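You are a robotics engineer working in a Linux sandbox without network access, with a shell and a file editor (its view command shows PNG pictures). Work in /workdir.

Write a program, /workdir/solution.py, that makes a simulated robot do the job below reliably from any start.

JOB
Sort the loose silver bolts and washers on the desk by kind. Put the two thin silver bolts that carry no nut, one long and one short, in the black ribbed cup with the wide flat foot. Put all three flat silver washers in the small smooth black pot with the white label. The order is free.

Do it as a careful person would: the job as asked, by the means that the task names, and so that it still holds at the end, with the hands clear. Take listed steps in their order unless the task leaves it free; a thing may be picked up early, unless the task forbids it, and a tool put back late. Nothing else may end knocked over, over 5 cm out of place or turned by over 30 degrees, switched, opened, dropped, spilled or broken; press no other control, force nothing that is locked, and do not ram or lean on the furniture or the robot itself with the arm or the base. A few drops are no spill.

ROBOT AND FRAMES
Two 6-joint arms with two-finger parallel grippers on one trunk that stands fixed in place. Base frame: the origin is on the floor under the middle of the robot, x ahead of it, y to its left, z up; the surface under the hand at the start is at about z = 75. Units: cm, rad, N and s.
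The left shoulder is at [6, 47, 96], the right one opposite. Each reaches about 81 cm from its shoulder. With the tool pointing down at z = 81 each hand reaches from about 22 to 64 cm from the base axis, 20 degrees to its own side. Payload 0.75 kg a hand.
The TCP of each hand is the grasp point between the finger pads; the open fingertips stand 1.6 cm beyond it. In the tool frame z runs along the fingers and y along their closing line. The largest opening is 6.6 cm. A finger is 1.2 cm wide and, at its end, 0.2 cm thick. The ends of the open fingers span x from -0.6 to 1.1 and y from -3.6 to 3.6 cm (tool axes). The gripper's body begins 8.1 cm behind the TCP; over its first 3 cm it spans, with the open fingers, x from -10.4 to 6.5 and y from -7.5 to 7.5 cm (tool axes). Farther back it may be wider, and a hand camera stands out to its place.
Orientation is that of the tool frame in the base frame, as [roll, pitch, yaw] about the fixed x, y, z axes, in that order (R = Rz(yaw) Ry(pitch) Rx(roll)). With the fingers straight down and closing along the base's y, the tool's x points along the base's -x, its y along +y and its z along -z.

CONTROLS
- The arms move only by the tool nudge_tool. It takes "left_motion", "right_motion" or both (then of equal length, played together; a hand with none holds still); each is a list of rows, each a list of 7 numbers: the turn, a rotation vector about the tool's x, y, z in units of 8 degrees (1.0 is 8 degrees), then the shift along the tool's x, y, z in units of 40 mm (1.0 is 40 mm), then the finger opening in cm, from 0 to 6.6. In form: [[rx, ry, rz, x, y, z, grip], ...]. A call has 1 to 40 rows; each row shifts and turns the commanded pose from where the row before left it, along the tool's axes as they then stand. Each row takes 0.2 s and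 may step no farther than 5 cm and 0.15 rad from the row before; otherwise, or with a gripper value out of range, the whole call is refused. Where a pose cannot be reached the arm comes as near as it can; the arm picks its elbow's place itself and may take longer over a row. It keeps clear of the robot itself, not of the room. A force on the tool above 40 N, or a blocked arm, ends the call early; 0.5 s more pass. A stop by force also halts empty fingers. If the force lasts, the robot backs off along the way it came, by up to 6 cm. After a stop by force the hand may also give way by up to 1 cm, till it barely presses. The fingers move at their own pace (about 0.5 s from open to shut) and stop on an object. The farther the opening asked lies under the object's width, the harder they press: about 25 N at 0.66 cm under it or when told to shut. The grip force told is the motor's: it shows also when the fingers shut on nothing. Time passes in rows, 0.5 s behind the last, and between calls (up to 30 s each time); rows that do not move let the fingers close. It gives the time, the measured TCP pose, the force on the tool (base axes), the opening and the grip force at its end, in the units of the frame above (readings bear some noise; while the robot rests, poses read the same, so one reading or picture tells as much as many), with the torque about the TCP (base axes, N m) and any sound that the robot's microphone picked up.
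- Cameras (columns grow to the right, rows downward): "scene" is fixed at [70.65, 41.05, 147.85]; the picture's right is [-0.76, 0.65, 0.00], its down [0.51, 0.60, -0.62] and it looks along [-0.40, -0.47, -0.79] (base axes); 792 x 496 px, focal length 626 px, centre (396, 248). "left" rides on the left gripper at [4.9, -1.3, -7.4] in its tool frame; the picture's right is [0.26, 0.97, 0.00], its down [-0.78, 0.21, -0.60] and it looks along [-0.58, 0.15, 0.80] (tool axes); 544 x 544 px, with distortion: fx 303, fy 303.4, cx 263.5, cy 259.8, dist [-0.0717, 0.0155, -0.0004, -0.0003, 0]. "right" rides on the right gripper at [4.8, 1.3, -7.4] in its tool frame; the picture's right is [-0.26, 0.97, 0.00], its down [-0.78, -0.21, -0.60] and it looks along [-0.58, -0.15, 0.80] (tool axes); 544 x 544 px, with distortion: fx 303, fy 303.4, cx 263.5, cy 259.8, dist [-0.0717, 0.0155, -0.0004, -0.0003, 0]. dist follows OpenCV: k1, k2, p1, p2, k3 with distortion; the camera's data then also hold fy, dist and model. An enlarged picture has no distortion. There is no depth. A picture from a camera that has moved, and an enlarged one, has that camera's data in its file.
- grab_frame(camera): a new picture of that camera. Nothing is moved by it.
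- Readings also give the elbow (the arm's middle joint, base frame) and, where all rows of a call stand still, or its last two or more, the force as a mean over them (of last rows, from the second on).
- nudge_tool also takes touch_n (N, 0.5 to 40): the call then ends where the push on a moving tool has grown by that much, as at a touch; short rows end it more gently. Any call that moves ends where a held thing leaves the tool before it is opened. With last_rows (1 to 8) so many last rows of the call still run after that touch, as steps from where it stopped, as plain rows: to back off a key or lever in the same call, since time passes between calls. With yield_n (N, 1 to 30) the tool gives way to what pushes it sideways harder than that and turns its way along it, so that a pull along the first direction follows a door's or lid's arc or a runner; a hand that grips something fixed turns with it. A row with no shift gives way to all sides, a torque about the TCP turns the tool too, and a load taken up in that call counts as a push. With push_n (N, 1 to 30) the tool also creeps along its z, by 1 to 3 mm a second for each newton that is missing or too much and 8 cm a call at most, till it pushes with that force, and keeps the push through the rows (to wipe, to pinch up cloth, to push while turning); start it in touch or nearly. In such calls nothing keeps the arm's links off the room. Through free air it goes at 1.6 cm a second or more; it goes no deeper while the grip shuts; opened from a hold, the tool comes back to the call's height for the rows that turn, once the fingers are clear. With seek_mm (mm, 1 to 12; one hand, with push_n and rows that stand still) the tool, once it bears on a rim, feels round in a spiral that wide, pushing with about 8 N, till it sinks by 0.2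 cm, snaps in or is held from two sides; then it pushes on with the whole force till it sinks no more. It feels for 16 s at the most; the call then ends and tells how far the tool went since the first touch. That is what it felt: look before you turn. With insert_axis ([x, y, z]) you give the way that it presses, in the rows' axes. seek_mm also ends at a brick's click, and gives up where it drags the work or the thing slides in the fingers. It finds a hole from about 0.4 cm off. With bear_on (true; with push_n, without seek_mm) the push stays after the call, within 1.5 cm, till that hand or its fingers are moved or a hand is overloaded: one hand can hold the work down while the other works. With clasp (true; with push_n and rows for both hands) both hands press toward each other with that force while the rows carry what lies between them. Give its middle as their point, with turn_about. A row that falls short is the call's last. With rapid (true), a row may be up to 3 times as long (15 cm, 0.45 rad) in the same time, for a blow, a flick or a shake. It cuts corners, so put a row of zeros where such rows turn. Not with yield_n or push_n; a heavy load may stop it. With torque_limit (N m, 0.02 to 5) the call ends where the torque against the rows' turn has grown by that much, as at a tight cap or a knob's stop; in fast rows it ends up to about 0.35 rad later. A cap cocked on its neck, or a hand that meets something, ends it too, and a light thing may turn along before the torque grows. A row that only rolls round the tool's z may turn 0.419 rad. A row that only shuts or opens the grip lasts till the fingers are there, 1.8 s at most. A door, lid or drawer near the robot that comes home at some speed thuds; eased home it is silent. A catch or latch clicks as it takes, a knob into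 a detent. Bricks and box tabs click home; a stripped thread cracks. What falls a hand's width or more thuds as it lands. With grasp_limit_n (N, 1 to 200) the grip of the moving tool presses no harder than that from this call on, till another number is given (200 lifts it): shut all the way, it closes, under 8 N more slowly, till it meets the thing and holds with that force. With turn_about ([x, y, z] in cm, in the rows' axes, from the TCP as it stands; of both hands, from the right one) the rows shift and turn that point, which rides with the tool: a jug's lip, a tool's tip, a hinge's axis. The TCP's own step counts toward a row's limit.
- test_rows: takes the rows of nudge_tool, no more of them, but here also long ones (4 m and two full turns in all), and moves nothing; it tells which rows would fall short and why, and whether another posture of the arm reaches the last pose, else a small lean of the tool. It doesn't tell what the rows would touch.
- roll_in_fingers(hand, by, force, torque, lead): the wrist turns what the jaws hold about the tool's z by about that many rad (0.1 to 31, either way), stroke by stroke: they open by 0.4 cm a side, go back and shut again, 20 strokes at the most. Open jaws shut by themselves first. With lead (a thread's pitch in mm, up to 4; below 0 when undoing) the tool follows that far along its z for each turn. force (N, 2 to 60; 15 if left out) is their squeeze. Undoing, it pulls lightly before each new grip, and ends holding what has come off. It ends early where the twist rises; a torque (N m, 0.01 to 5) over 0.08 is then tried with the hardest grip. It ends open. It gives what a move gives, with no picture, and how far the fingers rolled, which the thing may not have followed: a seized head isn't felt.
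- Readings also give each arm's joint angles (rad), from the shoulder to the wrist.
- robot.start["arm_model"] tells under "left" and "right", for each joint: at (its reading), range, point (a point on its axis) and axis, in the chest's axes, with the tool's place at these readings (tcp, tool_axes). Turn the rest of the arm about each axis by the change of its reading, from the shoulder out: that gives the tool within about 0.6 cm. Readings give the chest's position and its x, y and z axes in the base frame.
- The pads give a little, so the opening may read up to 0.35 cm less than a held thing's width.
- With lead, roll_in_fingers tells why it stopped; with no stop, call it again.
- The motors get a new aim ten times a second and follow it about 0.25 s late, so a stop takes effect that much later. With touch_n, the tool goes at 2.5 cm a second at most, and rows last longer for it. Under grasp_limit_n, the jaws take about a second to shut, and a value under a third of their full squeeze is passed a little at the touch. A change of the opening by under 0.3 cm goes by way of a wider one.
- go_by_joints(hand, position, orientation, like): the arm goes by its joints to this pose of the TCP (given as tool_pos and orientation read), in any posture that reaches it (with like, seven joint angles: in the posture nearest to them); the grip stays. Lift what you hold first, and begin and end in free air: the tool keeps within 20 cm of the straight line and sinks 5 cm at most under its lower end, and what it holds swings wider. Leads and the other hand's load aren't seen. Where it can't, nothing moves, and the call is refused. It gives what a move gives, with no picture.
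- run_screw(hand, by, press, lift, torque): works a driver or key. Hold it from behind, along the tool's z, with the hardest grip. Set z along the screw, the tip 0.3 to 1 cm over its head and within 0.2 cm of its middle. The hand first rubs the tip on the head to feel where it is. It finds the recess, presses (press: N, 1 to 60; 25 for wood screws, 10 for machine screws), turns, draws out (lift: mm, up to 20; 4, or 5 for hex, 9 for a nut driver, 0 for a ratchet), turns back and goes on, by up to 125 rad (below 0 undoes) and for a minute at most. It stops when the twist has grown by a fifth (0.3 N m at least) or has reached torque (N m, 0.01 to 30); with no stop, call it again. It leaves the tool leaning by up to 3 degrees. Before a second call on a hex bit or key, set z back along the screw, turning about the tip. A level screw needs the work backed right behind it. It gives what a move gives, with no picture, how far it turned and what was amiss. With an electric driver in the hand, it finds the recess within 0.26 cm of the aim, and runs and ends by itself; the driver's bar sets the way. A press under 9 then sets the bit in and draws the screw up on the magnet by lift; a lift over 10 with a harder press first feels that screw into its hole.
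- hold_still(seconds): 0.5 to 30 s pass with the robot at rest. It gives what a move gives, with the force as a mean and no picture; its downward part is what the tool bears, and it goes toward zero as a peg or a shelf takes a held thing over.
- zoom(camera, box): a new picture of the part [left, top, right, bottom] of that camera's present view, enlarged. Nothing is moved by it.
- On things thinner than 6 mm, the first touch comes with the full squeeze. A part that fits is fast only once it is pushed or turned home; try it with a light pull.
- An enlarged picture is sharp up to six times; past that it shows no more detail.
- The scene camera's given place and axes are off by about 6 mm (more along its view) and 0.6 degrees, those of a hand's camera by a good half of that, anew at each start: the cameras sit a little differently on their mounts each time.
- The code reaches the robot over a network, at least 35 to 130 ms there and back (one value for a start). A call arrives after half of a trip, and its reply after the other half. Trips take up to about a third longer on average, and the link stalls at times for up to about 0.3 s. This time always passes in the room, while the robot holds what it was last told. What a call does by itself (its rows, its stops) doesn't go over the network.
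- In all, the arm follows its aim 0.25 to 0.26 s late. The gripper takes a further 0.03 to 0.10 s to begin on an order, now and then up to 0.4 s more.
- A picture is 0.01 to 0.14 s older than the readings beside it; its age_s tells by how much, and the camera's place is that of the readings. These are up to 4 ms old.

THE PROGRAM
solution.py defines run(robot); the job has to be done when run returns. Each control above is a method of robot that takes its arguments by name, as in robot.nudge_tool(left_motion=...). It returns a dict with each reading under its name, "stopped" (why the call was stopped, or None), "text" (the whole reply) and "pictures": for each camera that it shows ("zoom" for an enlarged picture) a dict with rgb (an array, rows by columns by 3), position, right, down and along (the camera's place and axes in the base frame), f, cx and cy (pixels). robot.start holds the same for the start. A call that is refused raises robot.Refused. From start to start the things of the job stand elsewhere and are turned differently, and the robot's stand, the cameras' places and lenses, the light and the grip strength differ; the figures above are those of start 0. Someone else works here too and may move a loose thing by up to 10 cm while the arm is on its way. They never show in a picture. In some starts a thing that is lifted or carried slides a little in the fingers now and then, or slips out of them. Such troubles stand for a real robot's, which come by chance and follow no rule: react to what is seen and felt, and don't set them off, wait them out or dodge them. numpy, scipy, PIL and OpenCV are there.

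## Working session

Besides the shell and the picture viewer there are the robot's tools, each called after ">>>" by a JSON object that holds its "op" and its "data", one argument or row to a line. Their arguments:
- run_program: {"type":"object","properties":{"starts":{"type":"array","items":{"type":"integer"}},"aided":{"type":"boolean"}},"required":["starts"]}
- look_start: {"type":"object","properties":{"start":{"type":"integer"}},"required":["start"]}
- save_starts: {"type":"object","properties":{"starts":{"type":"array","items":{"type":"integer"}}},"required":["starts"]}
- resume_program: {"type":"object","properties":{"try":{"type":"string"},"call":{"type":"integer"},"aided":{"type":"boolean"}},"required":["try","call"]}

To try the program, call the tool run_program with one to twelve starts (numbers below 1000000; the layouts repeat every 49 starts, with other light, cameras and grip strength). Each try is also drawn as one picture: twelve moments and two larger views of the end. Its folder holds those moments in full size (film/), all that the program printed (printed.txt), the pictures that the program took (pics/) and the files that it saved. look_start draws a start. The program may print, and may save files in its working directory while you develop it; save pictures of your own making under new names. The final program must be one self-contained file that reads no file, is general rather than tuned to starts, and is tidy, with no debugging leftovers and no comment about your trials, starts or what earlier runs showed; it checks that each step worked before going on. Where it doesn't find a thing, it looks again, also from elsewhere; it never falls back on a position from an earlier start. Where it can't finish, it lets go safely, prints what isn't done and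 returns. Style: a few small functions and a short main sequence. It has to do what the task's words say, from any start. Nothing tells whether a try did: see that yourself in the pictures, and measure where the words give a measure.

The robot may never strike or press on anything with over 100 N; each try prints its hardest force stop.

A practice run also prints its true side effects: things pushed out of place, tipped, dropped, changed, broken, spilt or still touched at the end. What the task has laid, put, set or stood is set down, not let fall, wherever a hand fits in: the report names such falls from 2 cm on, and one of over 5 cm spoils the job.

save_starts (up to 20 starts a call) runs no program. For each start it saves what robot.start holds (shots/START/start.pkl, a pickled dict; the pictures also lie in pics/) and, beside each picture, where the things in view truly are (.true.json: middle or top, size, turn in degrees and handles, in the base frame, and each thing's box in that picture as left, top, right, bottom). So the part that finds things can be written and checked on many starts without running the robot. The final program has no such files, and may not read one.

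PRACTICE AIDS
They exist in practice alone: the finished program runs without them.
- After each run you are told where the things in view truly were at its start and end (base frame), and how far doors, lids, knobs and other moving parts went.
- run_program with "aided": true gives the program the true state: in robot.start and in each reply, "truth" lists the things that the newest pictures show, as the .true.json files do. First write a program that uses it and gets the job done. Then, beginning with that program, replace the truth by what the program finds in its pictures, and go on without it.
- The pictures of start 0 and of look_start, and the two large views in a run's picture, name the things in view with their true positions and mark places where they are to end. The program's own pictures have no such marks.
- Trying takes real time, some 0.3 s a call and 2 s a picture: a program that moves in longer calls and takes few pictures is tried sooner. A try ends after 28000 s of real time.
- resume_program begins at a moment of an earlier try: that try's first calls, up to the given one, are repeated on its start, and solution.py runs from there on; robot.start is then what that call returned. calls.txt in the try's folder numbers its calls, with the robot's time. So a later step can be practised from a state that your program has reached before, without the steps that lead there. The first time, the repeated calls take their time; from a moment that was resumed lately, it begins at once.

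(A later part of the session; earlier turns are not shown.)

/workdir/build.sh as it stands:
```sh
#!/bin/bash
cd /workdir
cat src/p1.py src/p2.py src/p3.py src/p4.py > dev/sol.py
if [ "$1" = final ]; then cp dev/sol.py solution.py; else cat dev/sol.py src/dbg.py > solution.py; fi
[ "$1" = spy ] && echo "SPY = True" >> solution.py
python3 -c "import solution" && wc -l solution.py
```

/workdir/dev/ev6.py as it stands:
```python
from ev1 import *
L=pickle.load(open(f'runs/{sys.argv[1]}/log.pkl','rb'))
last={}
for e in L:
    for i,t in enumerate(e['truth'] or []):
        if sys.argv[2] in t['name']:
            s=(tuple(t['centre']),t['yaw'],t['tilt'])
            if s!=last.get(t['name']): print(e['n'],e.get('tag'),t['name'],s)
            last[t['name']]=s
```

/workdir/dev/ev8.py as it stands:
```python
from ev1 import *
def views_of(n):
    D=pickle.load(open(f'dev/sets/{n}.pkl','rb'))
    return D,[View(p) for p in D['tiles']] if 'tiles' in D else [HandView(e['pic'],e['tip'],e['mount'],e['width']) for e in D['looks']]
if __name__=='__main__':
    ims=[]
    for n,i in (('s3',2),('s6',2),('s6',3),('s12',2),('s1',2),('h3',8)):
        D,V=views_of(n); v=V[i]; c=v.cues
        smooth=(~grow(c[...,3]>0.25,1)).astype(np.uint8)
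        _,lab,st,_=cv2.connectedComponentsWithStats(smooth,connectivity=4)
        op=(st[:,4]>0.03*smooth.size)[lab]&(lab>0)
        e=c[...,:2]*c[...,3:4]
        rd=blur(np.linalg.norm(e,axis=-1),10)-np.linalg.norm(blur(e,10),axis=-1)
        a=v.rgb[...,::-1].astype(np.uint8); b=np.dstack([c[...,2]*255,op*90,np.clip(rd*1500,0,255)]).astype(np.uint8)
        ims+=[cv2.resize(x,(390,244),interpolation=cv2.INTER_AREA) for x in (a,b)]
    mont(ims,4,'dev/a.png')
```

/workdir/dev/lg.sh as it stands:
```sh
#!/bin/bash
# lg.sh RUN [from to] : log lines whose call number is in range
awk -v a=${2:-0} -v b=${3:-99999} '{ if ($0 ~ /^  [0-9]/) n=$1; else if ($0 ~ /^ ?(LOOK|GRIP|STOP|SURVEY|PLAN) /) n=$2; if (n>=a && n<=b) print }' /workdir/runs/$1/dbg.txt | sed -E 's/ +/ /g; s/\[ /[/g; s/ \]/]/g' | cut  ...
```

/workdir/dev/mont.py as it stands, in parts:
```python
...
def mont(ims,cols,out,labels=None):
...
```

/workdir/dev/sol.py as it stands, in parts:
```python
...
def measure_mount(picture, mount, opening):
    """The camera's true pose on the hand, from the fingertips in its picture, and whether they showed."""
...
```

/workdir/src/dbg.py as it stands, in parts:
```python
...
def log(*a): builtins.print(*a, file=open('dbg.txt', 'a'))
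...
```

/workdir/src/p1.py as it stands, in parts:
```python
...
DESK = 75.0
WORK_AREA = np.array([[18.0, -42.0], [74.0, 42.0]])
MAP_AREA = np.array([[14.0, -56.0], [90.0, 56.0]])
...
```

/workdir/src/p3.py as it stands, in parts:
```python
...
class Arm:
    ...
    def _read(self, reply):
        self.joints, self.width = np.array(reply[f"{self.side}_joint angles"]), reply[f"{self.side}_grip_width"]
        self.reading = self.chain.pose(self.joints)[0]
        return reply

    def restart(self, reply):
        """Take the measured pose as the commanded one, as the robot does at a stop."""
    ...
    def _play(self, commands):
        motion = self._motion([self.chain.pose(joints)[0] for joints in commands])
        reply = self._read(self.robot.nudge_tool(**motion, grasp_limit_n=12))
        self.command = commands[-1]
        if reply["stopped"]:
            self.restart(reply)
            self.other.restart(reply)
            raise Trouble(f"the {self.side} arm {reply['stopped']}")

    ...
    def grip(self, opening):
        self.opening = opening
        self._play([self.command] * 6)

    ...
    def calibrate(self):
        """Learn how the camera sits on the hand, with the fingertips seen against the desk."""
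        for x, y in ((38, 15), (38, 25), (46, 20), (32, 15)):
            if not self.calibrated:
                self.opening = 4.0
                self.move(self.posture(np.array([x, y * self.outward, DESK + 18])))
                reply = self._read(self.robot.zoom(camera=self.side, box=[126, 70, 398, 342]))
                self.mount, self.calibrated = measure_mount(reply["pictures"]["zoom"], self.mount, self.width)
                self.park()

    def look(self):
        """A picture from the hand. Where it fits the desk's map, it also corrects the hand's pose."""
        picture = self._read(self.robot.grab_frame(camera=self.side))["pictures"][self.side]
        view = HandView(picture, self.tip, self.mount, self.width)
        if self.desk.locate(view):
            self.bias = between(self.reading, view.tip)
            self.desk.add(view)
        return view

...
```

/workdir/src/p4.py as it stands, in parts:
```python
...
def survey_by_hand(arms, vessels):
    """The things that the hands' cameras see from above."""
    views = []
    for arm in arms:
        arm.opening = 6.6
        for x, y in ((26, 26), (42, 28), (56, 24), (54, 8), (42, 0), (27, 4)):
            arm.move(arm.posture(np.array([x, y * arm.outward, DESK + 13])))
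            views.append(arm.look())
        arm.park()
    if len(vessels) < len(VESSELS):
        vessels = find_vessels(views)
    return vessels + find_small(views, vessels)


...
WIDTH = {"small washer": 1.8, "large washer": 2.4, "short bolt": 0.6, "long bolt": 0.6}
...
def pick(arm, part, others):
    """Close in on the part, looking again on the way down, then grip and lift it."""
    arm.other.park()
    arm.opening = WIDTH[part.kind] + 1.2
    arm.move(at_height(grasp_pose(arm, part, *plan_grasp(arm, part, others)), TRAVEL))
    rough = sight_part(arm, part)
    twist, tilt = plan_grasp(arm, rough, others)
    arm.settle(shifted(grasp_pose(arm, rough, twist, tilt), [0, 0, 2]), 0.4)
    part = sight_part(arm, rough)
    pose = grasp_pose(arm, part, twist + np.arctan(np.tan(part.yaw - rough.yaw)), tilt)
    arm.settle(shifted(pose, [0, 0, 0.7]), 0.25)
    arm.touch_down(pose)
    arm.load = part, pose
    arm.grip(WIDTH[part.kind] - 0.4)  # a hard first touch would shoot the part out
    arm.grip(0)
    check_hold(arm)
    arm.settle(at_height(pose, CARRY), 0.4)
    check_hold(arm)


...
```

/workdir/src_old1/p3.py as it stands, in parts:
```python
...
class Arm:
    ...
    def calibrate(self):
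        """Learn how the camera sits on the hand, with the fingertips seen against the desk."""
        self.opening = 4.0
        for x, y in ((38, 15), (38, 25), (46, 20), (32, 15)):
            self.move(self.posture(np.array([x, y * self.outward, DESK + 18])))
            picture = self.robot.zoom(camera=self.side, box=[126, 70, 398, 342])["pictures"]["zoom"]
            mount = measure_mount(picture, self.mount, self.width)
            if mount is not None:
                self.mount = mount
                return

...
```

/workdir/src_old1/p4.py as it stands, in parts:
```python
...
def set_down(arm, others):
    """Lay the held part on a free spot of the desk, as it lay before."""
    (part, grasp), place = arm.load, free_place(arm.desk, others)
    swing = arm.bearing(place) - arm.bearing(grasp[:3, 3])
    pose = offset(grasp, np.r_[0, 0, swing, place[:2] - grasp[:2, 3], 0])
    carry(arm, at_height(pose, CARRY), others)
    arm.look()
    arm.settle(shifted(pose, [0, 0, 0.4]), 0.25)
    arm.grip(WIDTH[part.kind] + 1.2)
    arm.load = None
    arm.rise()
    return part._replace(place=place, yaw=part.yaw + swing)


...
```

>>> {"op": "run_program", "data": {
  "starts": [3,5,7,8,12,57,158,6],
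  "aided": true
}}

```text
start 3: the program ran to its end; ended at 13 s after 4 calls; force stops 0; side effects: none; picture: runs/015_start3/film.png
truly, at the start (base frame, cm): long six-millimetre bolt middle [35.3, 15.2, 75.4], turned -102.0 degrees; ribbed end cap middle [50.7, 11.6, 76.2], turned 138.0 degrees; short six-millimetre bolt middle [29.4, 13.3, 75.4], turned 67.0 degrees; eight-millimetre washer middle [24.1, 11.4, 75.1], turned -64.0 degrees; small black pot middle [58.9, -0.4, 76.7], turned 41.0 degrees; six-millimetre washer middle [23.8, -5.0, 75.1], turned -71.0 degrees; six-millimetre washer middle [45.6, -9.3, 75.1], turned 39.0 degrees; yellow bolt middle [51.5, -19.0, 76.8], turned -78.0 degrees; yellow nut middle [51.5, -19.0, 76.4], turned -78.0 degrees; big silver bolt middle [55.0, -25.0, 77.1], turned -78.0 degrees; big silver nut middle [55.0, -25.0, 76.5], turned -78.0 degrees; vented controller lid middle [55.9, 37.8, 78.4], turned -61.0 degrees; medium spanner middle [63.0, -12.0, 75.4], turned -28.0 degrees; black controller box middle [56.6, 38.1, 76.6], turned -69.0 degrees; green circuit board middle [63.0, -35.0, 76.0], turned -82.0 degrees
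truly, at the end (base frame, cm): long six-millimetre bolt middle [35.3, 15.2, 75.4], turned -102.0 degrees; ribbed end cap middle [50.7, 11.6, 76.2], turned 138.0 degrees; short six-millimetre bolt middle [29.4, 13.3, 75.4], turned 67.0 degrees; eight-millimetre washer middle [24.1, 11.4, 75.1], turned -64.0 degrees; small black pot middle [58.9, -0.4, 76.7], turned 41.0 degrees; six-millimetre washer middle [23.8, -5.0, 75.1], turned -71.0 degrees; six-millimetre washer middle [45.6, -9.3, 75.1], turned 39.0 degrees; vented controller lid middle [55.9, 37.8, 78.4], turned -61.0 degrees; black controller box middle [56.6, 38.1, 76.6], turned -69.0 degrees; yellow bolt middle [51.5, -19.0, 76.8], turned -78.0 degrees; yellow nut middle [51.5, -19.0, 76.4], turned -78.0 degrees; medium spanner middle [63.0, -12.0, 75.4], turned -28.0 degrees
Traceback (most recent call last):
  File "solution.py", line 1039, in run
    try: _run(Spy(robot))
         ~~~~^^^^^^^^^^^^
  File "solution.py", line 979, in run
    if not job.look_around():
           ~~~~~~~~~~~~~~~^^
  File "solution.py", line 958, in look_around
    arm.calibrate()
    ~~~~~~~~~~~~~^^
  File "solution.py", line 670, in calibrate
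    reply = self._read(self.robot.zoom(camera=self.side, box=[126, 70, 398, 342]))
  File "solution.py", line 585, in _read
    self.joints, self.width = np.array(reply[f"{self.side}_joint angles"]), reply[f"{self.side}_grip_width"]
                                       ~~~~~^^^^^^^^^^^^^^^^^^^^^^^^^^^^^
KeyError: 'left_joint angles'

start 5: the program ran to its end; ended at 13 s after 4 calls; force stops 0; side effects: none; picture: runs/015_start5/film.png
truly, at the start (base frame, cm): long six-millimetre bolt middle [46.0, 23.5, 75.4], turned 21.0 degrees; ribbed end cap middle [55.5, 6.7, 76.2], turned 26.0 degrees; short six-millimetre bolt middle [27.8, 17.8, 75.4], turned 118.0 degrees; eight-millimetre washer middle [36.3, -2.6, 75.1], turned 126.0 degrees; small black pot middle [50.3, -11.3, 76.7], turned -173.0 degrees; six-millimetre washer middle [28.0, -10.5, 75.1], turned -62.0 degrees; six-millimetre washer middle [38.8, -18.7, 75.1], turned 55.0 degrees; yellow bolt middle [51.5, -29.0, 76.8], turned -78.0 degrees; yellow nut middle [51.5, -29.0, 76.4], turned -78.0 degrees; vented controller lid middle [55.9, 27.8, 78.4], turned -61.0 degrees; black controller box middle [56.6, 28.1, 76.6], turned -69.0 degrees; big silver bolt middle [55.0, -35.0, 77.1], turned -78.0 degrees; big silver nut middle [55.0, -35.0, 76.5], turned -78.0 degrees; medium spanner middle [63.0, -22.0, 75.4], turned -28.0 degrees
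truly, at the end (base frame, cm): long six-millimetre bolt middle [46.0, 23.5, 75.4], turned 21.0 degrees; ribbed end cap middle [55.5, 6.7, 76.2], turned 26.0 degrees; short six-millimetre bolt middle [27.8, 17.8, 75.4], turned 118.0 degrees; eight-millimetre washer middle [36.3, -2.6, 75.1], turned 126.0 degrees; small black pot middle [50.3, -11.3, 76.7], turned -173.0 degrees; six-millimetre washer middle [28.0, -10.5, 75.1], turned -62.0 degrees; six-millimetre washer middle [38.8, -18.7, 75.1], turned 55.0 degrees; vented controller lid middle [55.9, 27.8, 78.4], turned -61.0 degrees; black controller box middle [56.6, 28.1, 76.6], turned -69.0 degrees; short five-millimetre bolt middle [50.2, 49.1, 75.3], turned -50.0 degrees
Traceback (most recent call last):
  File "solution.py", line 1039, in run
    try: _run(Spy(robot))
         ~~~~^^^^^^^^^^^^
  File "solution.py", line 979, in run
    if not job.look_around():
           ~~~~~~~~~~~~~~~^^
  File "solution.py", line 958, in look_around
    arm.calibrate()
    ~~~~~~~~~~~~~^^
  File "solution.py", line 670, in calibrate
    reply = self._read(self.robot.zoom(camera=self.side, box=[126, 70, 398, 342]))
  File "solution.py", line 585, in _read
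    self.joints, self.width = np.array(reply[f"{self.side}_joint angles"]), reply[f"{self.side}_grip_width"]
                                       ~~~~~^^^^^^^^^^^^^^^^^^^^^^^^^^^^^
KeyError: 'left_joint angles'

start 7: the program ran to its end; ended at 14 s after 4 calls; force stops 0; side effects: none; picture: runs/015_start7/film.png
truly, at the start (base frame, cm): long six-millimetre bolt middle [36.2, 17.8, 75.4], turned 55.0 degrees; ribbed end cap middle [49.0, 1.3, 76.2], turned 48.0 degrees; short six-millimetre bolt middle [32.9, 12.2, 75.4], turned 26.0 degrees; eight-millimetre washer middle [24.9, 1.2, 75.1], turned 160.0 degrees; small black pot middle [47.6, -17.1, 76.7], turned -25.0 degrees; six-millimetre washer middle [28.1, -19.0, 75.1], turned -113.0 degrees; six-millimetre washer middle [42.3, -24.2, 75.1], turned 128.0 degrees; yellow bolt middle [51.5, -29.0, 76.8], turned -78.0 degrees; yellow nut middle [51.5, -29.0, 76.4], turned -78.0 degrees; big silver bolt middle [55.0, -35.0, 77.1], turned -78.0 degrees; big silver nut middle [55.0, -35.0, 76.5], turned -78.0 degrees; vented controller lid middle [55.9, 27.8, 78.4], turned -61.0 degrees; black controller box middle [56.6, 28.1, 76.6], turned -69.0 degrees; medium spanner middle [63.0, -22.0, 75.4], turned -28.0 degrees
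truly, at the end (base frame, cm): long six-millimetre bolt middle [36.2, 17.8, 75.4], turned 55.0 degrees; ribbed end cap middle [49.0, 1.3, 76.2], turned 48.0 degrees; short six-millimetre bolt middle [32.9, 12.2, 75.4], turned 26.0 degrees; eight-millimetre washer middle [24.9, 1.2, 75.1], turned 160.0 degrees; small black pot middle [47.6, -17.1, 76.7], turned -25.0 degrees; six-millimetre washer middle [28.1, -19.0, 75.1], turned -113.0 degrees; six-millimetre washer middle [42.3, -24.2, 75.1], turned 128.0 degrees; vented controller lid middle [55.9, 27.8, 78.4], turned -61.0 degrees; black controller box middle [56.6, 28.1, 76.6], turned -69.0 degrees; short five-millimetre bolt middle [50.2, 49.2, 75.3], turned -50.0 degrees
Traceback (most recent call last):
  File "solution.py", line 1039, in run
    try: _run(Spy(robot))
         ~~~~^^^^^^^^^^^^
  File "solution.py", line 979, in run
    if not job.look_around():
           ~~~~~~~~~~~~~~~^^
  File "solution.py", line 958, in look_around
    arm.calibrate()
    ~~~~~~~~~~~~~^^
  File "solution.py", line 670, in calibrate
    reply = self._read(self.robot.zoom(camera=self.side, box=[126, 70, 398, 342]))
  File "solution.py", line 585, in _read
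    self.joints, self.width = np.array(reply[f"{self.side}_joint angles"]), reply[f"{self.side}_grip_width"]
                                       ~~~~~^^^^^^^^^^^^^^^^^^^^^^^^^^^^^
KeyError: 'left_joint angles'

start 8: the program ran to its end; ended at 15 s after 4 calls; force stops 0; side effects: none; picture: runs/015_start8/film.png
truly, at the start (base frame, cm): long six-millimetre bolt middle [40.0, 25.5, 75.4], turned 147.0 degrees; ribbed end cap middle [59.5, 18.8, 76.2], turned 19.0 degrees; short six-millimetre bolt middle [32.5, 15.1, 75.4], turned -89.0 degrees; eight-millimetre washer middle [36.0, 3.7, 75.1], turned 9.0 degrees; small black pot middle [52.3, 4.0, 76.7], turned 105.0 degrees; six-millimetre washer middle [28.5, -8.2, 75.1], turned -59.0 degrees; six-millimetre washer middle [44.2, -21.2, 75.1], turned 67.0 degrees; vented controller lid middle [60.9, 32.8, 78.4], turned -61.0 degrees; black controller box middle [61.6, 33.1, 76.6], turned -69.0 degrees; yellow bolt middle [56.5, -24.0, 76.8], turned -78.0 degrees; yellow nut middle [56.5, -24.0, 76.4], turned -78.0 degrees; short five-millimetre bolt middle [55.2, 54.2, 75.3], turned -50.0 degrees; big silver bolt middle [60.0, -30.0, 77.1], turned -78.0 degrees; big silver nut middle [60.0, -30.0, 76.5], turned -78.0 degrees; medium spanner middle [68.0, -17.0, 75.4], turned -28.0 degrees; medium eight-millimetre bolt middle [55.8, 62.3, 75.5], turned -80.0 degrees
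truly, at the end (base frame, cm): long six-millimetre bolt middle [40.0, 25.5, 75.4], turned 147.0 degrees; ribbed end cap middle [59.5, 18.8, 76.2], turned 19.0 degrees; short six-millimetre bolt middle [32.5, 15.1, 75.4], turned -89.0 degrees; eight-millimetre washer middle [36.0, 3.7, 75.1], turned 9.0 degrees; small black pot middle [52.3, 4.0, 76.7], turned 105.0 degrees; six-millimetre washer middle [44.2, -21.2, 75.1], turned 67.0 degrees; vented controller lid middle [60.9, 32.8, 78.4], turned -61.0 degrees; black controller box middle [61.6, 33.1, 76.6], turned -69.0 degrees
Traceback (most recent call last):
  File "solution.py", line 1039, in run
    try: _run(Spy(robot))
         ~~~~^^^^^^^^^^^^
  File "solution.py", line 979, in run
    if not job.look_around():
           ~~~~~~~~~~~~~~~^^
  File "solution.py", line 958, in look_around
    arm.calibrate()
    ~~~~~~~~~~~~~^^
  File "solution.py", line 670, in calibrate
    reply = self._read(self.robot.zoom(camera=self.side, box=[126, 70, 398, 342]))
  File "solution.py", line 585, in _read
    self.joints, self.width = np.array(reply[f"{self.side}_joint angles"]), reply[f"{self.side}_grip_width"]
                                       ~~~~~^^^^^^^^^^^^^^^^^^^^^^^^^^^^^
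KeyError: 'left_joint angles'

start 12: the program ran to its end; ended at 12 s after 4 calls; force stops 0; side effects: none; picture: runs/015_start12/film.png
truly, at the start (base frame, cm): long six-millimetre bolt middle [38.8, 16.0, 75.4], turned -7.0 degrees; ribbed end cap middle [61.4, 13.4, 76.2], turned -24.0 degrees; short six-millimetre bolt middle [23.3, 11.4, 75.4], turned -82.0 degrees; eight-millimetre washer middle [30.5, 6.8, 75.1], turned 43.0 degrees; small black pot middle [47.7, 3.0, 76.7], turned -134.0 degrees; six-millimetre washer middle [31.5, -10.3, 75.1], turned 144.0 degrees; six-millimetre washer middle [42.6, -16.6, 75.1], turned -122.0 degrees; vented controller lid middle [55.9, 37.8, 78.4], turned -61.0 degrees; black controller box middle [56.6, 38.1, 76.6], turned -69.0 degrees; yellow bolt middle [51.5, -19.0, 76.8], turned -78.0 degrees; yellow nut middle [51.5, -19.0, 76.4], turned -78.0 degrees; big silver bolt middle [55.0, -25.0, 77.1], turned -78.0 degrees; big silver nut middle [55.0, -25.0, 76.5], turned -78.0 degrees
truly, at the end (base frame, cm): long six-millimetre bolt middle [38.8, 16.0, 75.4], turned -7.0 degrees; ribbed end cap middle [61.4, 13.4, 76.2], turned -24.0 degrees; short six-millimetre bolt middle [23.3, 11.4, 75.4], turned -82.0 degrees; eight-millimetre washer middle [30.5, 6.8, 75.1], turned 43.0 degrees; small black pot middle [47.7, 3.0, 76.7], turned -134.0 degrees; six-millimetre washer middle [31.5, -10.3, 75.1], turned 144.0 degrees; six-millimetre washer middle [42.6, -16.6, 75.1], turned -122.0 degrees; vented controller lid middle [55.9, 37.8, 78.4], turned -61.0 degrees; black controller box middle [56.6, 38.1, 76.6], turned -69.0 degrees; yellow bolt middle [51.5, -19.0, 76.8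], turned -78.0 degrees; yellow nut middle [51.5, -19.0, 76.4], turned -78.0 degrees; medium spanner middle [63.0, -12.0, 75.4], turned -28.0 degrees
Traceback (most recent call last):
  File "solution.py", line 1039, in run
    try: _run(Spy(robot))
         ~~~~^^^^^^^^^^^^
  File "solution.py", line 979, in run
    if not job.look_around():
           ~~~~~~~~~~~~~~~^^
  File "solution.py", line 958, in look_around
    arm.calibrate()
    ~~~~~~~~~~~~~^^
  File "solution.py", line 670, in calibrate
    reply = self._read(self.robot.zoom(camera=self.side, box=[126, 70, 398, 342]))
  File "solution.py", line 585, in _read
    self.joints, self.width = np.array(reply[f"{self.side}_joint angles"]), reply[f"{self.side}_grip_width"]
                                       ~~~~~^^^^^^^^^^^^^^^^^^^^^^^^^^^^^
KeyError: 'left_joint angles'

start 57: the program ran to its end; ended at 15 s after 4 calls; force stops 0; side effects: none; picture: runs/015_start57/film.png
truly, at the start (base frame, cm): long six-millimetre bolt middle [40.0, 25.5, 75.4], turned 147.0 degrees; ribbed end cap middle [59.5, 18.8, 76.2], turned 19.0 degrees; short six-millimetre bolt middle [32.5, 15.0, 75.4], turned -89.0 degrees; eight-millimetre washer middle [36.0, 3.7, 75.1], turned 9.0 degrees; small black pot middle [52.3, 4.0, 76.7], turned 105.0 degrees; six-millimetre washer middle [28.5, -8.2, 75.1], turned -59.0 degrees; six-millimetre washer middle [44.2, -21.2, 75.1], turned 67.0 degrees; vented controller lid middle [60.9, 32.8, 78.4], turned -61.0 degrees; controller power button middle [57.8, 36.0, 76.8], slid to -0.0 (shut 0.0, open 0.2); black controller box middle [61.6, 33.1, 76.6], turned -69.0 degrees; short five-millimetre bolt middle [55.2, 54.1, 75.3], turned -50.0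 degrees; yellow bolt middle [56.5, -24.0, 76.8], turned -78.0 degrees; yellow nut middle [56.5, -24.0, 76.4], turned -78.0 degrees
truly, at the end (base frame, cm): long six-millimetre bolt middle [40.0, 25.5, 75.4], turned 147.0 degrees; ribbed end cap middle [59.5, 18.8, 76.2], turned 19.0 degrees; short six-millimetre bolt middle [32.5, 15.0, 75.4], turned -89.0 degrees; eight-millimetre washer middle [36.0, 3.7, 75.1], turned 9.0 degrees; small black pot middle [52.3, 4.0, 76.7], turned 105.0 degrees; six-millimetre washer middle [28.5, -8.2, 75.1], turned -59.0 degrees; six-millimetre washer middle [44.2, -21.2, 75.1], turned 67.0 degrees; vented controller lid middle [60.9, 32.8, 78.4], turned -61.0 degrees; black controller box middle [61.6, 33.1, 76.6], turned -69.0 degrees
truly, parts that move: controller power button slides from 0 (shut) to 2 (open) mm: -0 at the start, -0 to -0 on the way, -0 at the end
Traceback (most recent call last):
  File "solution.py", line 1039, in run
    try: _run(Spy(robot))
         ~~~~^^^^^^^^^^^^
  File "solution.py", line 979, in run
    if not job.look_around():
           ~~~~~~~~~~~~~~~^^
  File "solution.py", line 958, in look_around
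    arm.calibrate()
    ~~~~~~~~~~~~~^^
  File "solution.py", line 670, in calibrate
    reply = self._read(self.robot.zoom(camera=self.side, box=[126, 70, 398, 342]))
  File "solution.py", line 585, in _read
    self.joints, self.width = np.array(reply[f"{self.side}_joint angles"]), reply[f"{self.side}_grip_width"]
                                       ~~~~~^^^^^^^^^^^^^^^^^^^^^^^^^^^^^
KeyError: 'left_joint angles'

start 158: the program ran to its end; ended at 14 s after 4 calls; force stops 0; side effects: none; picture: runs/015_start158/film.png
truly, at the start (base frame, cm): long six-millimetre bolt middle [45.3, 16.4, 75.4], turned 111.0 degrees; ribbed end cap middle [53.0, 1.8, 76.2], turned -131.0 degrees; short six-millimetre bolt middle [40.2, 4.2, 75.4], turned 97.0 degrees; eight-millimetre washer middle [35.5, -2.0, 75.1], turned -4.0 degrees; small black pot middle [58.3, -14.2, 76.7], turned -90.0 degrees; six-millimetre washer middle [29.5, -10.4, 75.1], turned -154.0 degrees; six-millimetre washer middle [43.5, -25.1, 75.1], turned -179.0 degrees; vented controller lid middle [55.9, 22.8, 78.4], turned -61.0 degrees; black controller box middle [56.6, 23.1, 76.6], turned -69.0 degrees; yellow bolt middle [51.5, -34.0, 76.8], turned -78.0 degrees; yellow nut middle [51.5, -34.0, 76.4], turned -78.0 degrees; big silver bolt middle [55.0, -40.0, 77.1], turned -78.0 degrees; big silver nut middle [55.0, -40.0, 76.5], turned -78.0 degrees; medium spanner middle [63.0, -27.0, 75.4], turned -28.0 degrees; short five-millimetre bolt middle [50.2, 44.1, 75.3], turned -50.0 degrees
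truly, at the end (base frame, cm): long six-millimetre bolt middle [45.3, 16.4, 75.4], turned 111.0 degrees; ribbed end cap middle [53.0, 1.8, 76.2], turned -131.0 degrees; short six-millimetre bolt middle [40.2, 4.2, 75.4], turned 97.0 degrees; eight-millimetre washer middle [35.5, -2.0, 75.1], turned -4.0 degrees; small black pot middle [58.3, -14.2, 76.7], turned -90.0 degrees; six-millimetre washer middle [29.5, -10.4, 75.1], turned -154.0 degrees; six-millimetre washer middle [43.5, -25.1, 75.1], turned -179.0 degrees; vented controller lid middle [55.9, 22.8, 78.4], turned -61.0 degrees; black controller box middle [56.6, 23.1, 76.6], turned -69.0 degrees; big silver bolt middle [55.0, -40.0, 77.1], turned -78.0 degrees; big silver nut middle [55.0, -40.0, 76.5], turned -78.0 degrees; yellow bolt middle [51.5, -34.0, 76.8], turned -78.0 degrees; yellow nut middle [51.5, -34.0, 76.4], turned -78.0 degrees; soldering iron middle [64.4, -61.5, 79.3], turned -90.0 degrees; short five-millimetre bolt middle [50.2, 44.1, 75.3], turned -50.0 degrees; green circuit board middle [63.0, -50.0, 76.0], turned -82.0 degrees
Traceback (most recent call last):
  File "solution.py", line 1039, in run
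    try: _run(Spy(robot))
         ~~~~^^^^^^^^^^^^
  File "solution.py", line 979, in run
    if not job.look_around():
           ~~~~~~~~~~~~~~~^^
  File "solution.py", line 958, in look_around
    arm.calibrate()
    ~~~~~~~~~~~~~^^
  File "solution.py", line 670, in calibrate
    reply = self._read(self.robot.zoom(camera=self.side, box=[126, 70, 398, 342]))
  File "solution.py", line 585, in _read
    self.joints, self.width = np.array(reply[f"{self.side}_joint angles"]), reply[f"{self.side}_grip_width"]
                                       ~~~~~^^^^^^^^^^^^^^^^^^^^^^^^^^^^^
KeyError: 'left_joint angles'

start 6: the program ran to its end; ended at 13 s after 4 calls; force stops 0; side effects: none; picture: runs/015_start6/film.png
truly, at the start (base frame, cm): long six-millimetre bolt middle [40.2, 17.8, 75.4], turned 136.0 degrees; ribbed end cap middle [54.4, 15.0, 76.2], turned -85.0 degrees; short six-millimetre bolt middle [23.9, 6.3, 75.4], turned -48.0 degrees; eight-millimetre washer middle [24.3, -0.6, 75.1], turned -25.0 degrees; small black pot middle [56.2, -10.1, 76.7], turned -164.0 degrees; six-millimetre washer middle [34.9, -8.5, 75.1], turned 102.0 degrees; six-millimetre washer middle [42.2, -18.4, 75.1], turned -122.0 degrees; yellow bolt middle [51.5, -29.0, 76.8], turned -78.0 degrees; yellow nut middle [51.5, -29.0, 76.4], turned -78.0 degrees; big silver bolt middle [55.0, -35.0, 77.1], turned -78.0 degrees; big silver nut middle [55.0, -35.0, 76.5], turned -78.0 degrees; medium spanner middle [63.0, -22.0, 75.4], turned -28.0 degrees; vented controller lid middle [55.9, 27.8, 78.4], turned -61.0 degrees; black controller box middle [56.6, 28.1, 76.6], turned -69.0 degrees; green circuit board middle [63.0, -45.0, 76.0], turned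 -82.0 degrees
truly, at the end (base frame, cm): long six-millimetre bolt middle [40.2, 17.8, 75.4], turned 136.0 degrees; ribbed end cap middle [54.4, 15.0, 76.2], turned -85.0 degrees; short six-millimetre bolt middle [23.9, 6.3, 75.4], turned -48.0 degrees; eight-millimetre washer middle [24.3, -0.6, 75.1], turned -25.0 degrees; small black pot middle [56.2, -10.1, 76.7], turned -164.0 degrees; six-millimetre washer middle [34.9, -8.5, 75.1], turned 102.0 degrees; six-millimetre washer middle [42.2, -18.4, 75.1], turned -122.0 degrees; vented controller lid middle [55.9, 27.8, 78.4], turned -61.0 degrees; black controller box middle [56.6, 28.1, 76.6], turned -69.0 degrees; short five-millimetre bolt middle [50.2, 49.2, 75.3], turned -50.0 degrees
Traceback (most recent call last):
  File "solution.py", line 1039, in run
    try: _run(Spy(robot))
         ~~~~^^^^^^^^^^^^
  File "solution.py", line 979, in run
    if not job.look_around():
           ~~~~~~~~~~~~~~~^^
  File "solution.py", line 958, in look_around
    arm.calibrate()
    ~~~~~~~~~~~~~^^
  File "solution.py", line 670, in calibrate
    reply = self._read(self.robot.zoom(camera=self.side, box=[126, 70, 398, 342]))
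  File "solution.py", line 585, in _read
    self.joints, self.width = np.array(reply[f"{self.side}_joint angles"]), reply[f"{self.side}_grip_width"]
                                       ~~~~~^^^^^^^^^^^^^^^^^^^^^^^^^^^^^
KeyError: 'left_joint angles'
```

```bash
cd /workdir && rm -rf runs/015_* && python3 - <<'E'
s=open('src/p3.py').read()
s=s.replace("                self.opening = 4.0\n","                self.grip(4.0)\n")
s=s.replace('''                reply = self._read(self.robot.zoom(camera=self.side, box=[126, 70, 398, 342]))
''','''                picture = self.robot.zoom(camera=self.side, box=[126, 70, 398, 342])["pictures"]["zoom"]
''').replace('measure_mount(reply["pictures"]["zoom"],','measure_mount(picture,')
s=s.replace('self._read(self.robot.grab_frame(camera=self.side))','self.robot.grab_frame(camera=self.side)')
s=s.replace("[0]\n        return reply\n","[0]\n").replace('''self._read(self.robot.nudge_tool(**motion, grasp_limit_n=12))
''','''self.robot.nudge_tool(**motion, grasp_limit_n=12)
        self._read(reply)
''')
open('src/p3.py','w').write(s)
s=open('src/p4.py').read()
s=s.replace("arm.opening = 6.6","arm.grip(6.5)").replace("arm.opening = WIDTH[part.kind] + 1.2","arm.grip(WIDTH[part.kind] + 1.2)")
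open('src/p4.py','w').write(s)
s=open('src/p1.py').read()
s=s.replace("[[18.0, -42.0], [74.0, 42.0]]","[[18.0, -38.5], [74.0, 38.5]]")
open('src/p1.py','w').write(s)
E
./build.sh
```

```text
1042 solution.py
```

>>> {"op": "run_program", "data": {
  "starts": [57],
  "aided": true
}}

```text
start 57: the program ran to its end; ended at 1029 s after 388 calls; force stops 0; side effects: black pot tipped; black pot on the floor; black pot was pushed out of place; black pot was dropped, not set down; picture: runs/016_start57/film.png
truly, at the start (base frame, cm): long six-millimetre bolt middle [40.0, 25.5, 75.4], turned 147.0 degrees; ribbed end cap middle [59.5, 18.8, 76.2], turned 19.0 degrees; short six-millimetre bolt middle [32.5, 15.0, 75.4], turned -89.0 degrees; eight-millimetre washer middle [36.0, 3.7, 75.1], turned 9.0 degrees; small black pot middle [52.3, 4.0, 76.7], turned 105.0 degrees; six-millimetre washer middle [28.5, -8.2, 75.1], turned -59.0 degrees; six-millimetre washer middle [44.2, -21.2, 75.1], turned 67.0 degrees; vented controller lid middle [60.9, 32.8, 78.4], turned -61.0 degrees; controller power button middle [57.8, 36.0, 76.8], slid to -0.0 (shut 0.0, open 0.2); black controller box middle [61.6, 33.1, 76.6], turned -69.0 degrees; short five-millimetre bolt middle [55.2, 54.1, 75.3], turned -50.0 degrees; yellow bolt middle [56.5, -24.0, 76.8], turned -78.0 degrees; yellow nut middle [56.5, -24.0, 76.4], turned -78.0 degrees
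truly, at the end (base frame, cm): long six-millimetre bolt middle [59.2, 17.9, 75.8], turned 141.0 degrees; ribbed end cap middle [58.9, 18.6, 76.2], turned 24.0 degrees; short six-millimetre bolt middle [58.7, 19.2, 75.8], turned -23.0 degrees; six-millimetre washer middle [59.1, 18.6, 76.3], turned -9.0 degrees; six-millimetre washer middle [59.1, 18.6, 76.2], turned 146.0 degrees; controller power button middle [57.8, 36.0, 76.8], slid to -0.0 (shut 0.0, open 0.2); vented controller lid middle [60.9, 32.8, 78.4], turned -61.0 degrees; black controller box middle [61.6, 33.1, 76.6], turned -69.0 degrees
truly, parts that move: controller power button slides from 0 (shut) to 2 (open) mm: -0 at the start, -0 to -0 on the way, -0 at the end
Looking again: the pot is not where it was seen
Looking again: the pot is not where it was seen
Looking again: the long bolt is not where it was seen
Looking again: the long bolt is not where it was seen
```

```bash
cd /workdir; python3 dev/ev6.py 016_start57 pot | head -20; dev/lg.sh 016_start57 | grep -v "^ [0-9]* [lr] goal\|GRIP\|PLAN" | head -70
```

```text
5 None small black pot ((52.3, 4.0, 76.7), 105.0, 0)
59 look small black pot ((53.6, 7.3, 76.7), 97.0, 0)
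63 look small black pot ((53.7, 7.5, 76.7), 101.0, 0)
108 look small black pot ((2.8, 54.8, 1.7), 38.0, 180)
MOUNT True [0.13 0.38 -0.08] 3.96
MOUNT True [0.11 -0.28 0.15] 4.02
SURVEY 18 
 cup [60.63 18.29 75.] 0 0.94 
 pot [52.97 3.22 75.] 0 0.76 
 thin post [57.38 -25.56 75.] 0 0.90 
 small washer [44.53 -22.48 75.] 0 0.82 
 long bolt [40.2 25.35 75.] -32 0.81 
 large washer [36.15 2.91 75.] 0 0.79 
 thick post [60.93 -31.68 75.] 0 0.75 
 small washer [28.42 -9.16 75.] 0 0.69 
 short bolt [32.63 14.54 75.] -89 0.64 
 spanner ring [62.66 -15. 75.] 0 0.55
 LOOK 22 left q 0.83 A 376 0.81 0.83 bias [2.01 -2.96 -4.36] [0.38 -0.67 0.63] tip [40.69 24.68 83.09]
 SIGHT long bolt [40.4 25.15 75.] 150 0.64 moved [0.2 -0.2 0.]
 LOOK 25 left q 0.84 A 183 0.84 0.83 bias [1.87 -2.58 -4.65] [0.25 -0.64 0.32] tip [40.35 25.27 76.79]
 SIGHT long bolt [40.37 25.2 75.] 147 0.72 moved [-0.03 0.05 0.]
PICKED long bolt [40.2 25.35 75.] -32 0.81
 LOOK 35 left q 0.75 A 140 0.74 0.75 bias [3.04 -3.12 -3.25] [0.76 -0.86 0.53] tip [61.24 18.02 79.37]
 SIGHT cup [60.46 18.29 75.] 0 0.76 moved [-0.17 -0. 0.]
PUT cup [60.63 18.29 75.] 0 0.94
 LOOK 45 right q 0.81 A 388 0.76 0.81 bias [-3.73 -0.5 4.43] [0.37 -1.51 0.58] tip [44.78 -23.92 83.13]
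 SIGHT small washer [44.59 -22.43 75.] 0 0.85 moved [0.06 0.05 0.]
 LOOK 49 right q 0.84 A 189 0.84 0.84 bias [-3.37 -0.34 5.09] [0.25 -1.38 0.33] tip [44.3 -22.39 76.67]
 SIGHT small washer [44.53 -22.5 75.] 0 0.82 moved [-0.06 -0.07 0.]
PICKED small washer [44.53 -22.48 75.] 0 0.82
 LOOK 59 right q 0.80 A 97 0.77 0.8 bias [-4.71 -2.32 3.38] [0.14 -0.85 -0.08] tip [53.26 4.17 79.28]
PRINT Looking again: the pot is not where it was seen
 LOOK 63 right q 0.82 A 267 0.82 0.82 bias [-3.42 -0.37 4.97] [0.24 -1.54 0.35] tip [44.61 -23.05 79.92]
SURVEY 77 
 cup [60.63 18.29 75.] 0 0.93 
 pot [54.29 6.79 75.] 0 0.76 
 thin post [57.38 -25.56 75.] 0 0.90 
 small washer [44.49 -22.38 75.] 0 0.78 
 large washer [36.15 2.91 75.] 0 0.78 
 thick post [60.93 -31.68 75.] 0 0.75 
 small washer [28.46 -9.12 75.] 0 0.70 
 short bolt [32.63 14.54 75.] -89 0.65 
 spanner ring [62.66 -15. 75.] 0 0.54
 LOOK 81 left q 0.83 A 377 0.82 0.83 bias [1.08 -3.5 -3.65] [0.05 -1.38 0.44] tip [35.39 2.75 82.15]
 SIGHT large washer [36.15 2.91 75.] 0 0.63 moved [-0. -0. 0.]
 LOOK 84 left q 0.79 A 218 0.79 bias [1. -3.3 -4.01] [0.02 -1.36 0.26] tip [36.19 3.23 76.88]
 SIGHT large washer [36.14 2.98 75.] 0 0.64 moved [-0.02 0.07 0.]
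PICKED large washer [36.15 2.91 75.] 0 0.78
 LOOK 95 left q 0.78 A 168 0.78 0.78 bias [2.62 -3.6 -3.2] [0.45 -1.25 0.44] tip [54.99 6.44 79.63]
 SIGHT pot [54.57 6.57 75.] 0 0.52 moved [0.28 -0.23 0.]
PUT pot [54.29 6.79 75.] 0 0.76
TEXT ['heard: thud, thud, thud']
 LOOK 108 right q 0.82 A 364 0.82 bias [-3.68 -0.55 4.76] [0.35 -1.46 0.51] tip [44.11 -22.59 82.28]
 SIGHT small washer [44.54 -22.39 75.] 0 0.81 moved [0.05 -0.01 0.]
 LOOK 111 right q 0.84 A 197 0.84 bias [-3.43 -0.25 5.] [0.29 -1.45 0.34] tip [44.29 -22.47 76.74]
 SIGHT small washer [44.53 -22.43 75.] 0 0.79 moved [-0.01 -0.04 0.]
PICKED small washer [44.49 -22.38 75.] 0 0.78
 LOOK 123 right q 0.86 A 242 0.85 0.86 bias [-3.47 -2.1 3.64] [0.41 -1.12 0.35] tip [40.01 0.06 79.17]
 LOOK 138 left q 0.80 A 377 0.8 0.8 bias [1.29 -3.84 -3.14] [0.24 -1.26 0.4] tip [39.72 0.09 82.53]
 SIGHT small washer [40.09 -0.14 75.] 0 0.86 moved [0.09 -0.14 0.]
 LOOK 142 left q 0.78 A 197 0.78 bias [1.27 -3.76 -3.83] [0.2 -1.31 0.22] tip [39.79 0.02 76.65]
 SIGHT small washer [40.09 -0.14 75.] 0 0.82 moved [-0. -0. 0.]
PICKED small washer [40. 0. 75.] 21 0.79
 LOOK 155 left q 0.79 A 230 0.79 0.79 bias [2.5 -3.58 -3.48] [0.5 -1.16 0.49] tip [55.11 6.38 79.6]
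PRINT Looking again: the pot is not where it was seen
 LOOK 160 left q 0.80 A 244 0.8 0.79 bias [1.28 -3.85 -3.92] [0.22 -1.29 0.39] tip [39.84 -0.33 78.99]
SURVEY 178 
 cup [60.63 18.29 75.] 0 0.93 
 thin post [57.38 -25.56 75.] 0 0.89 
 small washer [39.87 0.1 75.] 0 0.83 
 thick post [60.93 -31.68 75.] 0 0.75 
 small washer [28.46 -9.12 75.] 0 0.69 
 short bolt [32.63 14.54 75.] -89 0.64 
 spanner ring [62.66 -15. 75.] 0 0.55
```

View /workdir/runs/016_start57/film.png

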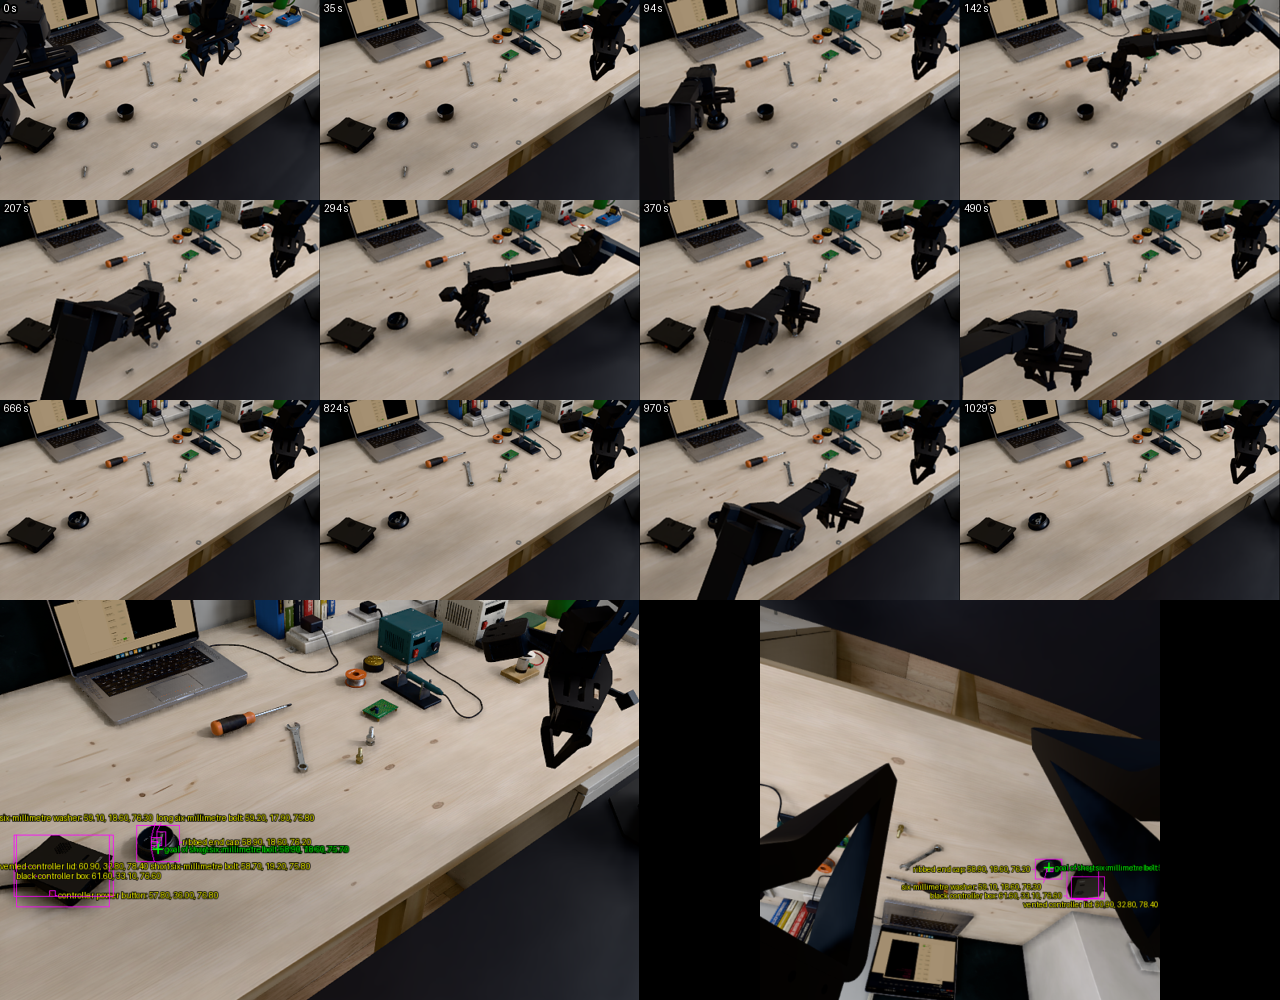

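```bash
cd /workdir && dev/lg.sh 016_start57 54 61; echo; dev/lg.sh 016_start57 92 106; dev/lg.sh 016_start57 179 400 | grep -A3 "SURVEY" | grep "SURVEY\|pot\|cup" | tr '\n' ' '; cat > dev/lk.py <<'E'
from ev8 import *
L={e['n']:e for e in pickle.load(open(f'runs/{sys.argv[1]}/log.pkl','rb'))}
ims=[cv2.resize(L[int(n)]['pic']['rgb'][...,::-1],(400,400),interpolation=cv2.INTER_AREA) for n in sys.argv[2:]]
mont(ims,min(len(ims),4),'dev/a.png',sys.argv[2:])
E
python3 dev/lk.py 016_start57 59 95
```

```text
 GRIP 54 1.4 w 1.7 f 10.9 tip [44.56 -22.87 75.44]
 GRIP 55 0 w 1.7 f 10.1 tip [44.56 -22.87 75.44]
 56 r goal [44.41 -22.58 79.3] lean 0 err [0.09 -0.03 -0.02] [-0.1 0.2 -0.2] lag ^4 v-31 v-3 v-15 ^0 ^8 F [-0.5, -0.7, -9.3] w 1.68
PICKED small washer [44.53 -22.48 75.] 0 0.82
 57 r goal [48.94 -9.47 79.46] lean 2 err [-0.02 -0.18 -0.08] [-0.5 -0. -0.] lag ^3 ^12 v-7 v-8 ^-1 v-4 F [-18.7, -16.7, 2.0] w 1.68
 58 r goal [53.38 3.66 79.64] lean 36 err [-0. -0.02 0.05] [-0.3 0.2 -0.3] lag ^2 ^10 v3 v-6 v-17 ^0 F [-16.2, -19.2, 6.4] w 1.68
 LOOK 59 right q 0.80 A 97 0.77 0.8 bias [-4.71 -2.32 3.38] [0.14 -0.85 -0.08] tip [53.26 4.17 79.28]
PRINT Looking again: the pot is not where it was seen
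 60 r goal [53.26 4.17 79.3] lean 36 err [0.04 0.01 -0.07] [0. -0.1 -0.] lag ^2 ^8 v1 v-5 v-11 ^1 F [-13.2, -17.7, 4.7] w 1.68
 61 r goal [40.6 -6.46 79.27] lean 0 err [0.06 0.23 -0.03] [0.4 -0.4 0.3] lag ^0 v-30 ^4 ^0 ^7 v-2 F [16.4, 17.8, -6.4] w 1.68

 92 l goal [36.05 3.11 79.3] lean 0 err [0.19 -0.11 0.2] [0.2 -0.5 -0.5] lag v-3 v-35 v5 v9 ^-6 v-6 F [8.3, -11.7, -5.1] w 2.26
PICKED large washer [36.15 2.91 75.] 0 0.78
 93 l goal [45.49 4.7 79.48] lean 4 err [-0.14 0.09 -0.19] [-0. 0.5 0.4] lag v-1 ^4 v-3 ^3 ^-3 v-9 F [-20.8, 20.1, 0.6] w 2.26
 94 l goal [54.75 6.41 79.47] lean 17 err [-0.2 -0.07 -0.02] [0.1 0.1 -0.2] lag v-4 ^8 v-9 v4 v-6 ^-3 F [-22.1, 17.2, 2.9] w 2.26
 LOOK 95 left q 0.78 A 168 0.78 0.78 bias [2.62 -3.6 -3.2] [0.45 -1.25 0.44] tip [54.99 6.44 79.63]
 SIGHT pot [54.57 6.57 75.] 0 0.52 moved [0.28 -0.23 0.]
 96 l goal [55.03 6.18 79.17] lean 17 err [0.15 -0.08 0.14] [-0.2 -0.4 -0.1] lag v-4 ^7 v-5 ^8 v-2 v-7 F [-6.7, 4.8, 3.4] w 2.26
 97 l goal [55.03 6.18 79.17] lean 17 err [0.19 -0.03 0.08] [-0.1 -0.4 -0.2] lag v-3 ^7 v-4 ^9 ^4 v-4 F [5.3, -4.8, 4.0] w 2.26
 98 l goal [55.03 6.18 79.17] lean 17 err [0.03 0.04 -0.07] [-0.2 0.2 -0.1] lag v0 ^5 v-3 ^2 ^1 ^3 F [-10.1, 6.4, 2.4] w 2.26
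 99 l goal [55.03 6.18 77.45] lean 17 err [-0.28 0.31 -0.38] [0.4 0.8 0.1] lag ^4 ^5 ^3 v0 v-9 ^4 F [-6.4, 5.4, 3.9] w 2.26
 100 l goal [55.03 6.18 77.45] lean 17 err [0.02 0.09 -0.18] [0.3 -0.1 0.] lag ^2 ^3 v-7 v6 v-4 ^0 F [-20.7, 17.5, 3.4] w 2.26
 GRIP 101 2.75 w 2.4 f 0.0 tip [55.23 6.14 77.41]
 102 l goal [54.88 6.42 78.84] lean 17 err [-0.06 -0.11 -0.14] [0.1 0.1 -0.2] lag ^0 v-40 ^11 v5 ^-1 ^2 F [24.6, -18.7, -7.8] w 2.42
 103 l goal [54.82 6.31 82.5] lean 17 err [-0.22 -0.08 -0.35] [0.3 0.2 -0.2] lag ^-1 v-38 v-10 v7 ^3 ^0 F [-3.0, 2.7, -9.2] w 2.44
PUT pot [54.29 6.79 75.] 0 0.76
TEXT ['heard: thud, thud, thud']
 104 l goal [36.45 48.75 102.44] lean 4 err [-0.26 -0.16 0.45] [-1. -1.4 -0.2] lag v7 v-8 v-18 v-14 ^9 v7 F [0.7, -0.6, -9.1] w 2.76
 GRIP 105 3.0 w 2.98 f 0.0 tip [17.33 -21.89 103.28]
 PLAN 106 right [-30. 0.]
SURVEY 211   cup [60.99 17.65 75.] 0 0.93  SURVEY 239   cup [57.78 32.33 75.] 0 0.61   pot [59.82 17.27 75.] 0 0.74  SURVEY 276   cup [60.71 17.94 75.] 0 0.92  SURVEY 304   cup [58.41 32.72 75.] 0 0.62   pot [59.3 18.36 75.] 0 0.72  SURVEY 318   cup [60.76 17.88 75.] 0 0.92  SURVEY 346   cup [58.45 32.91 75.] 0 0.63   pot [59.25 18.47 75.] 0 0.75  SURVEY 388   cup [59.95 18.1 75.] 0 0.92  
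```

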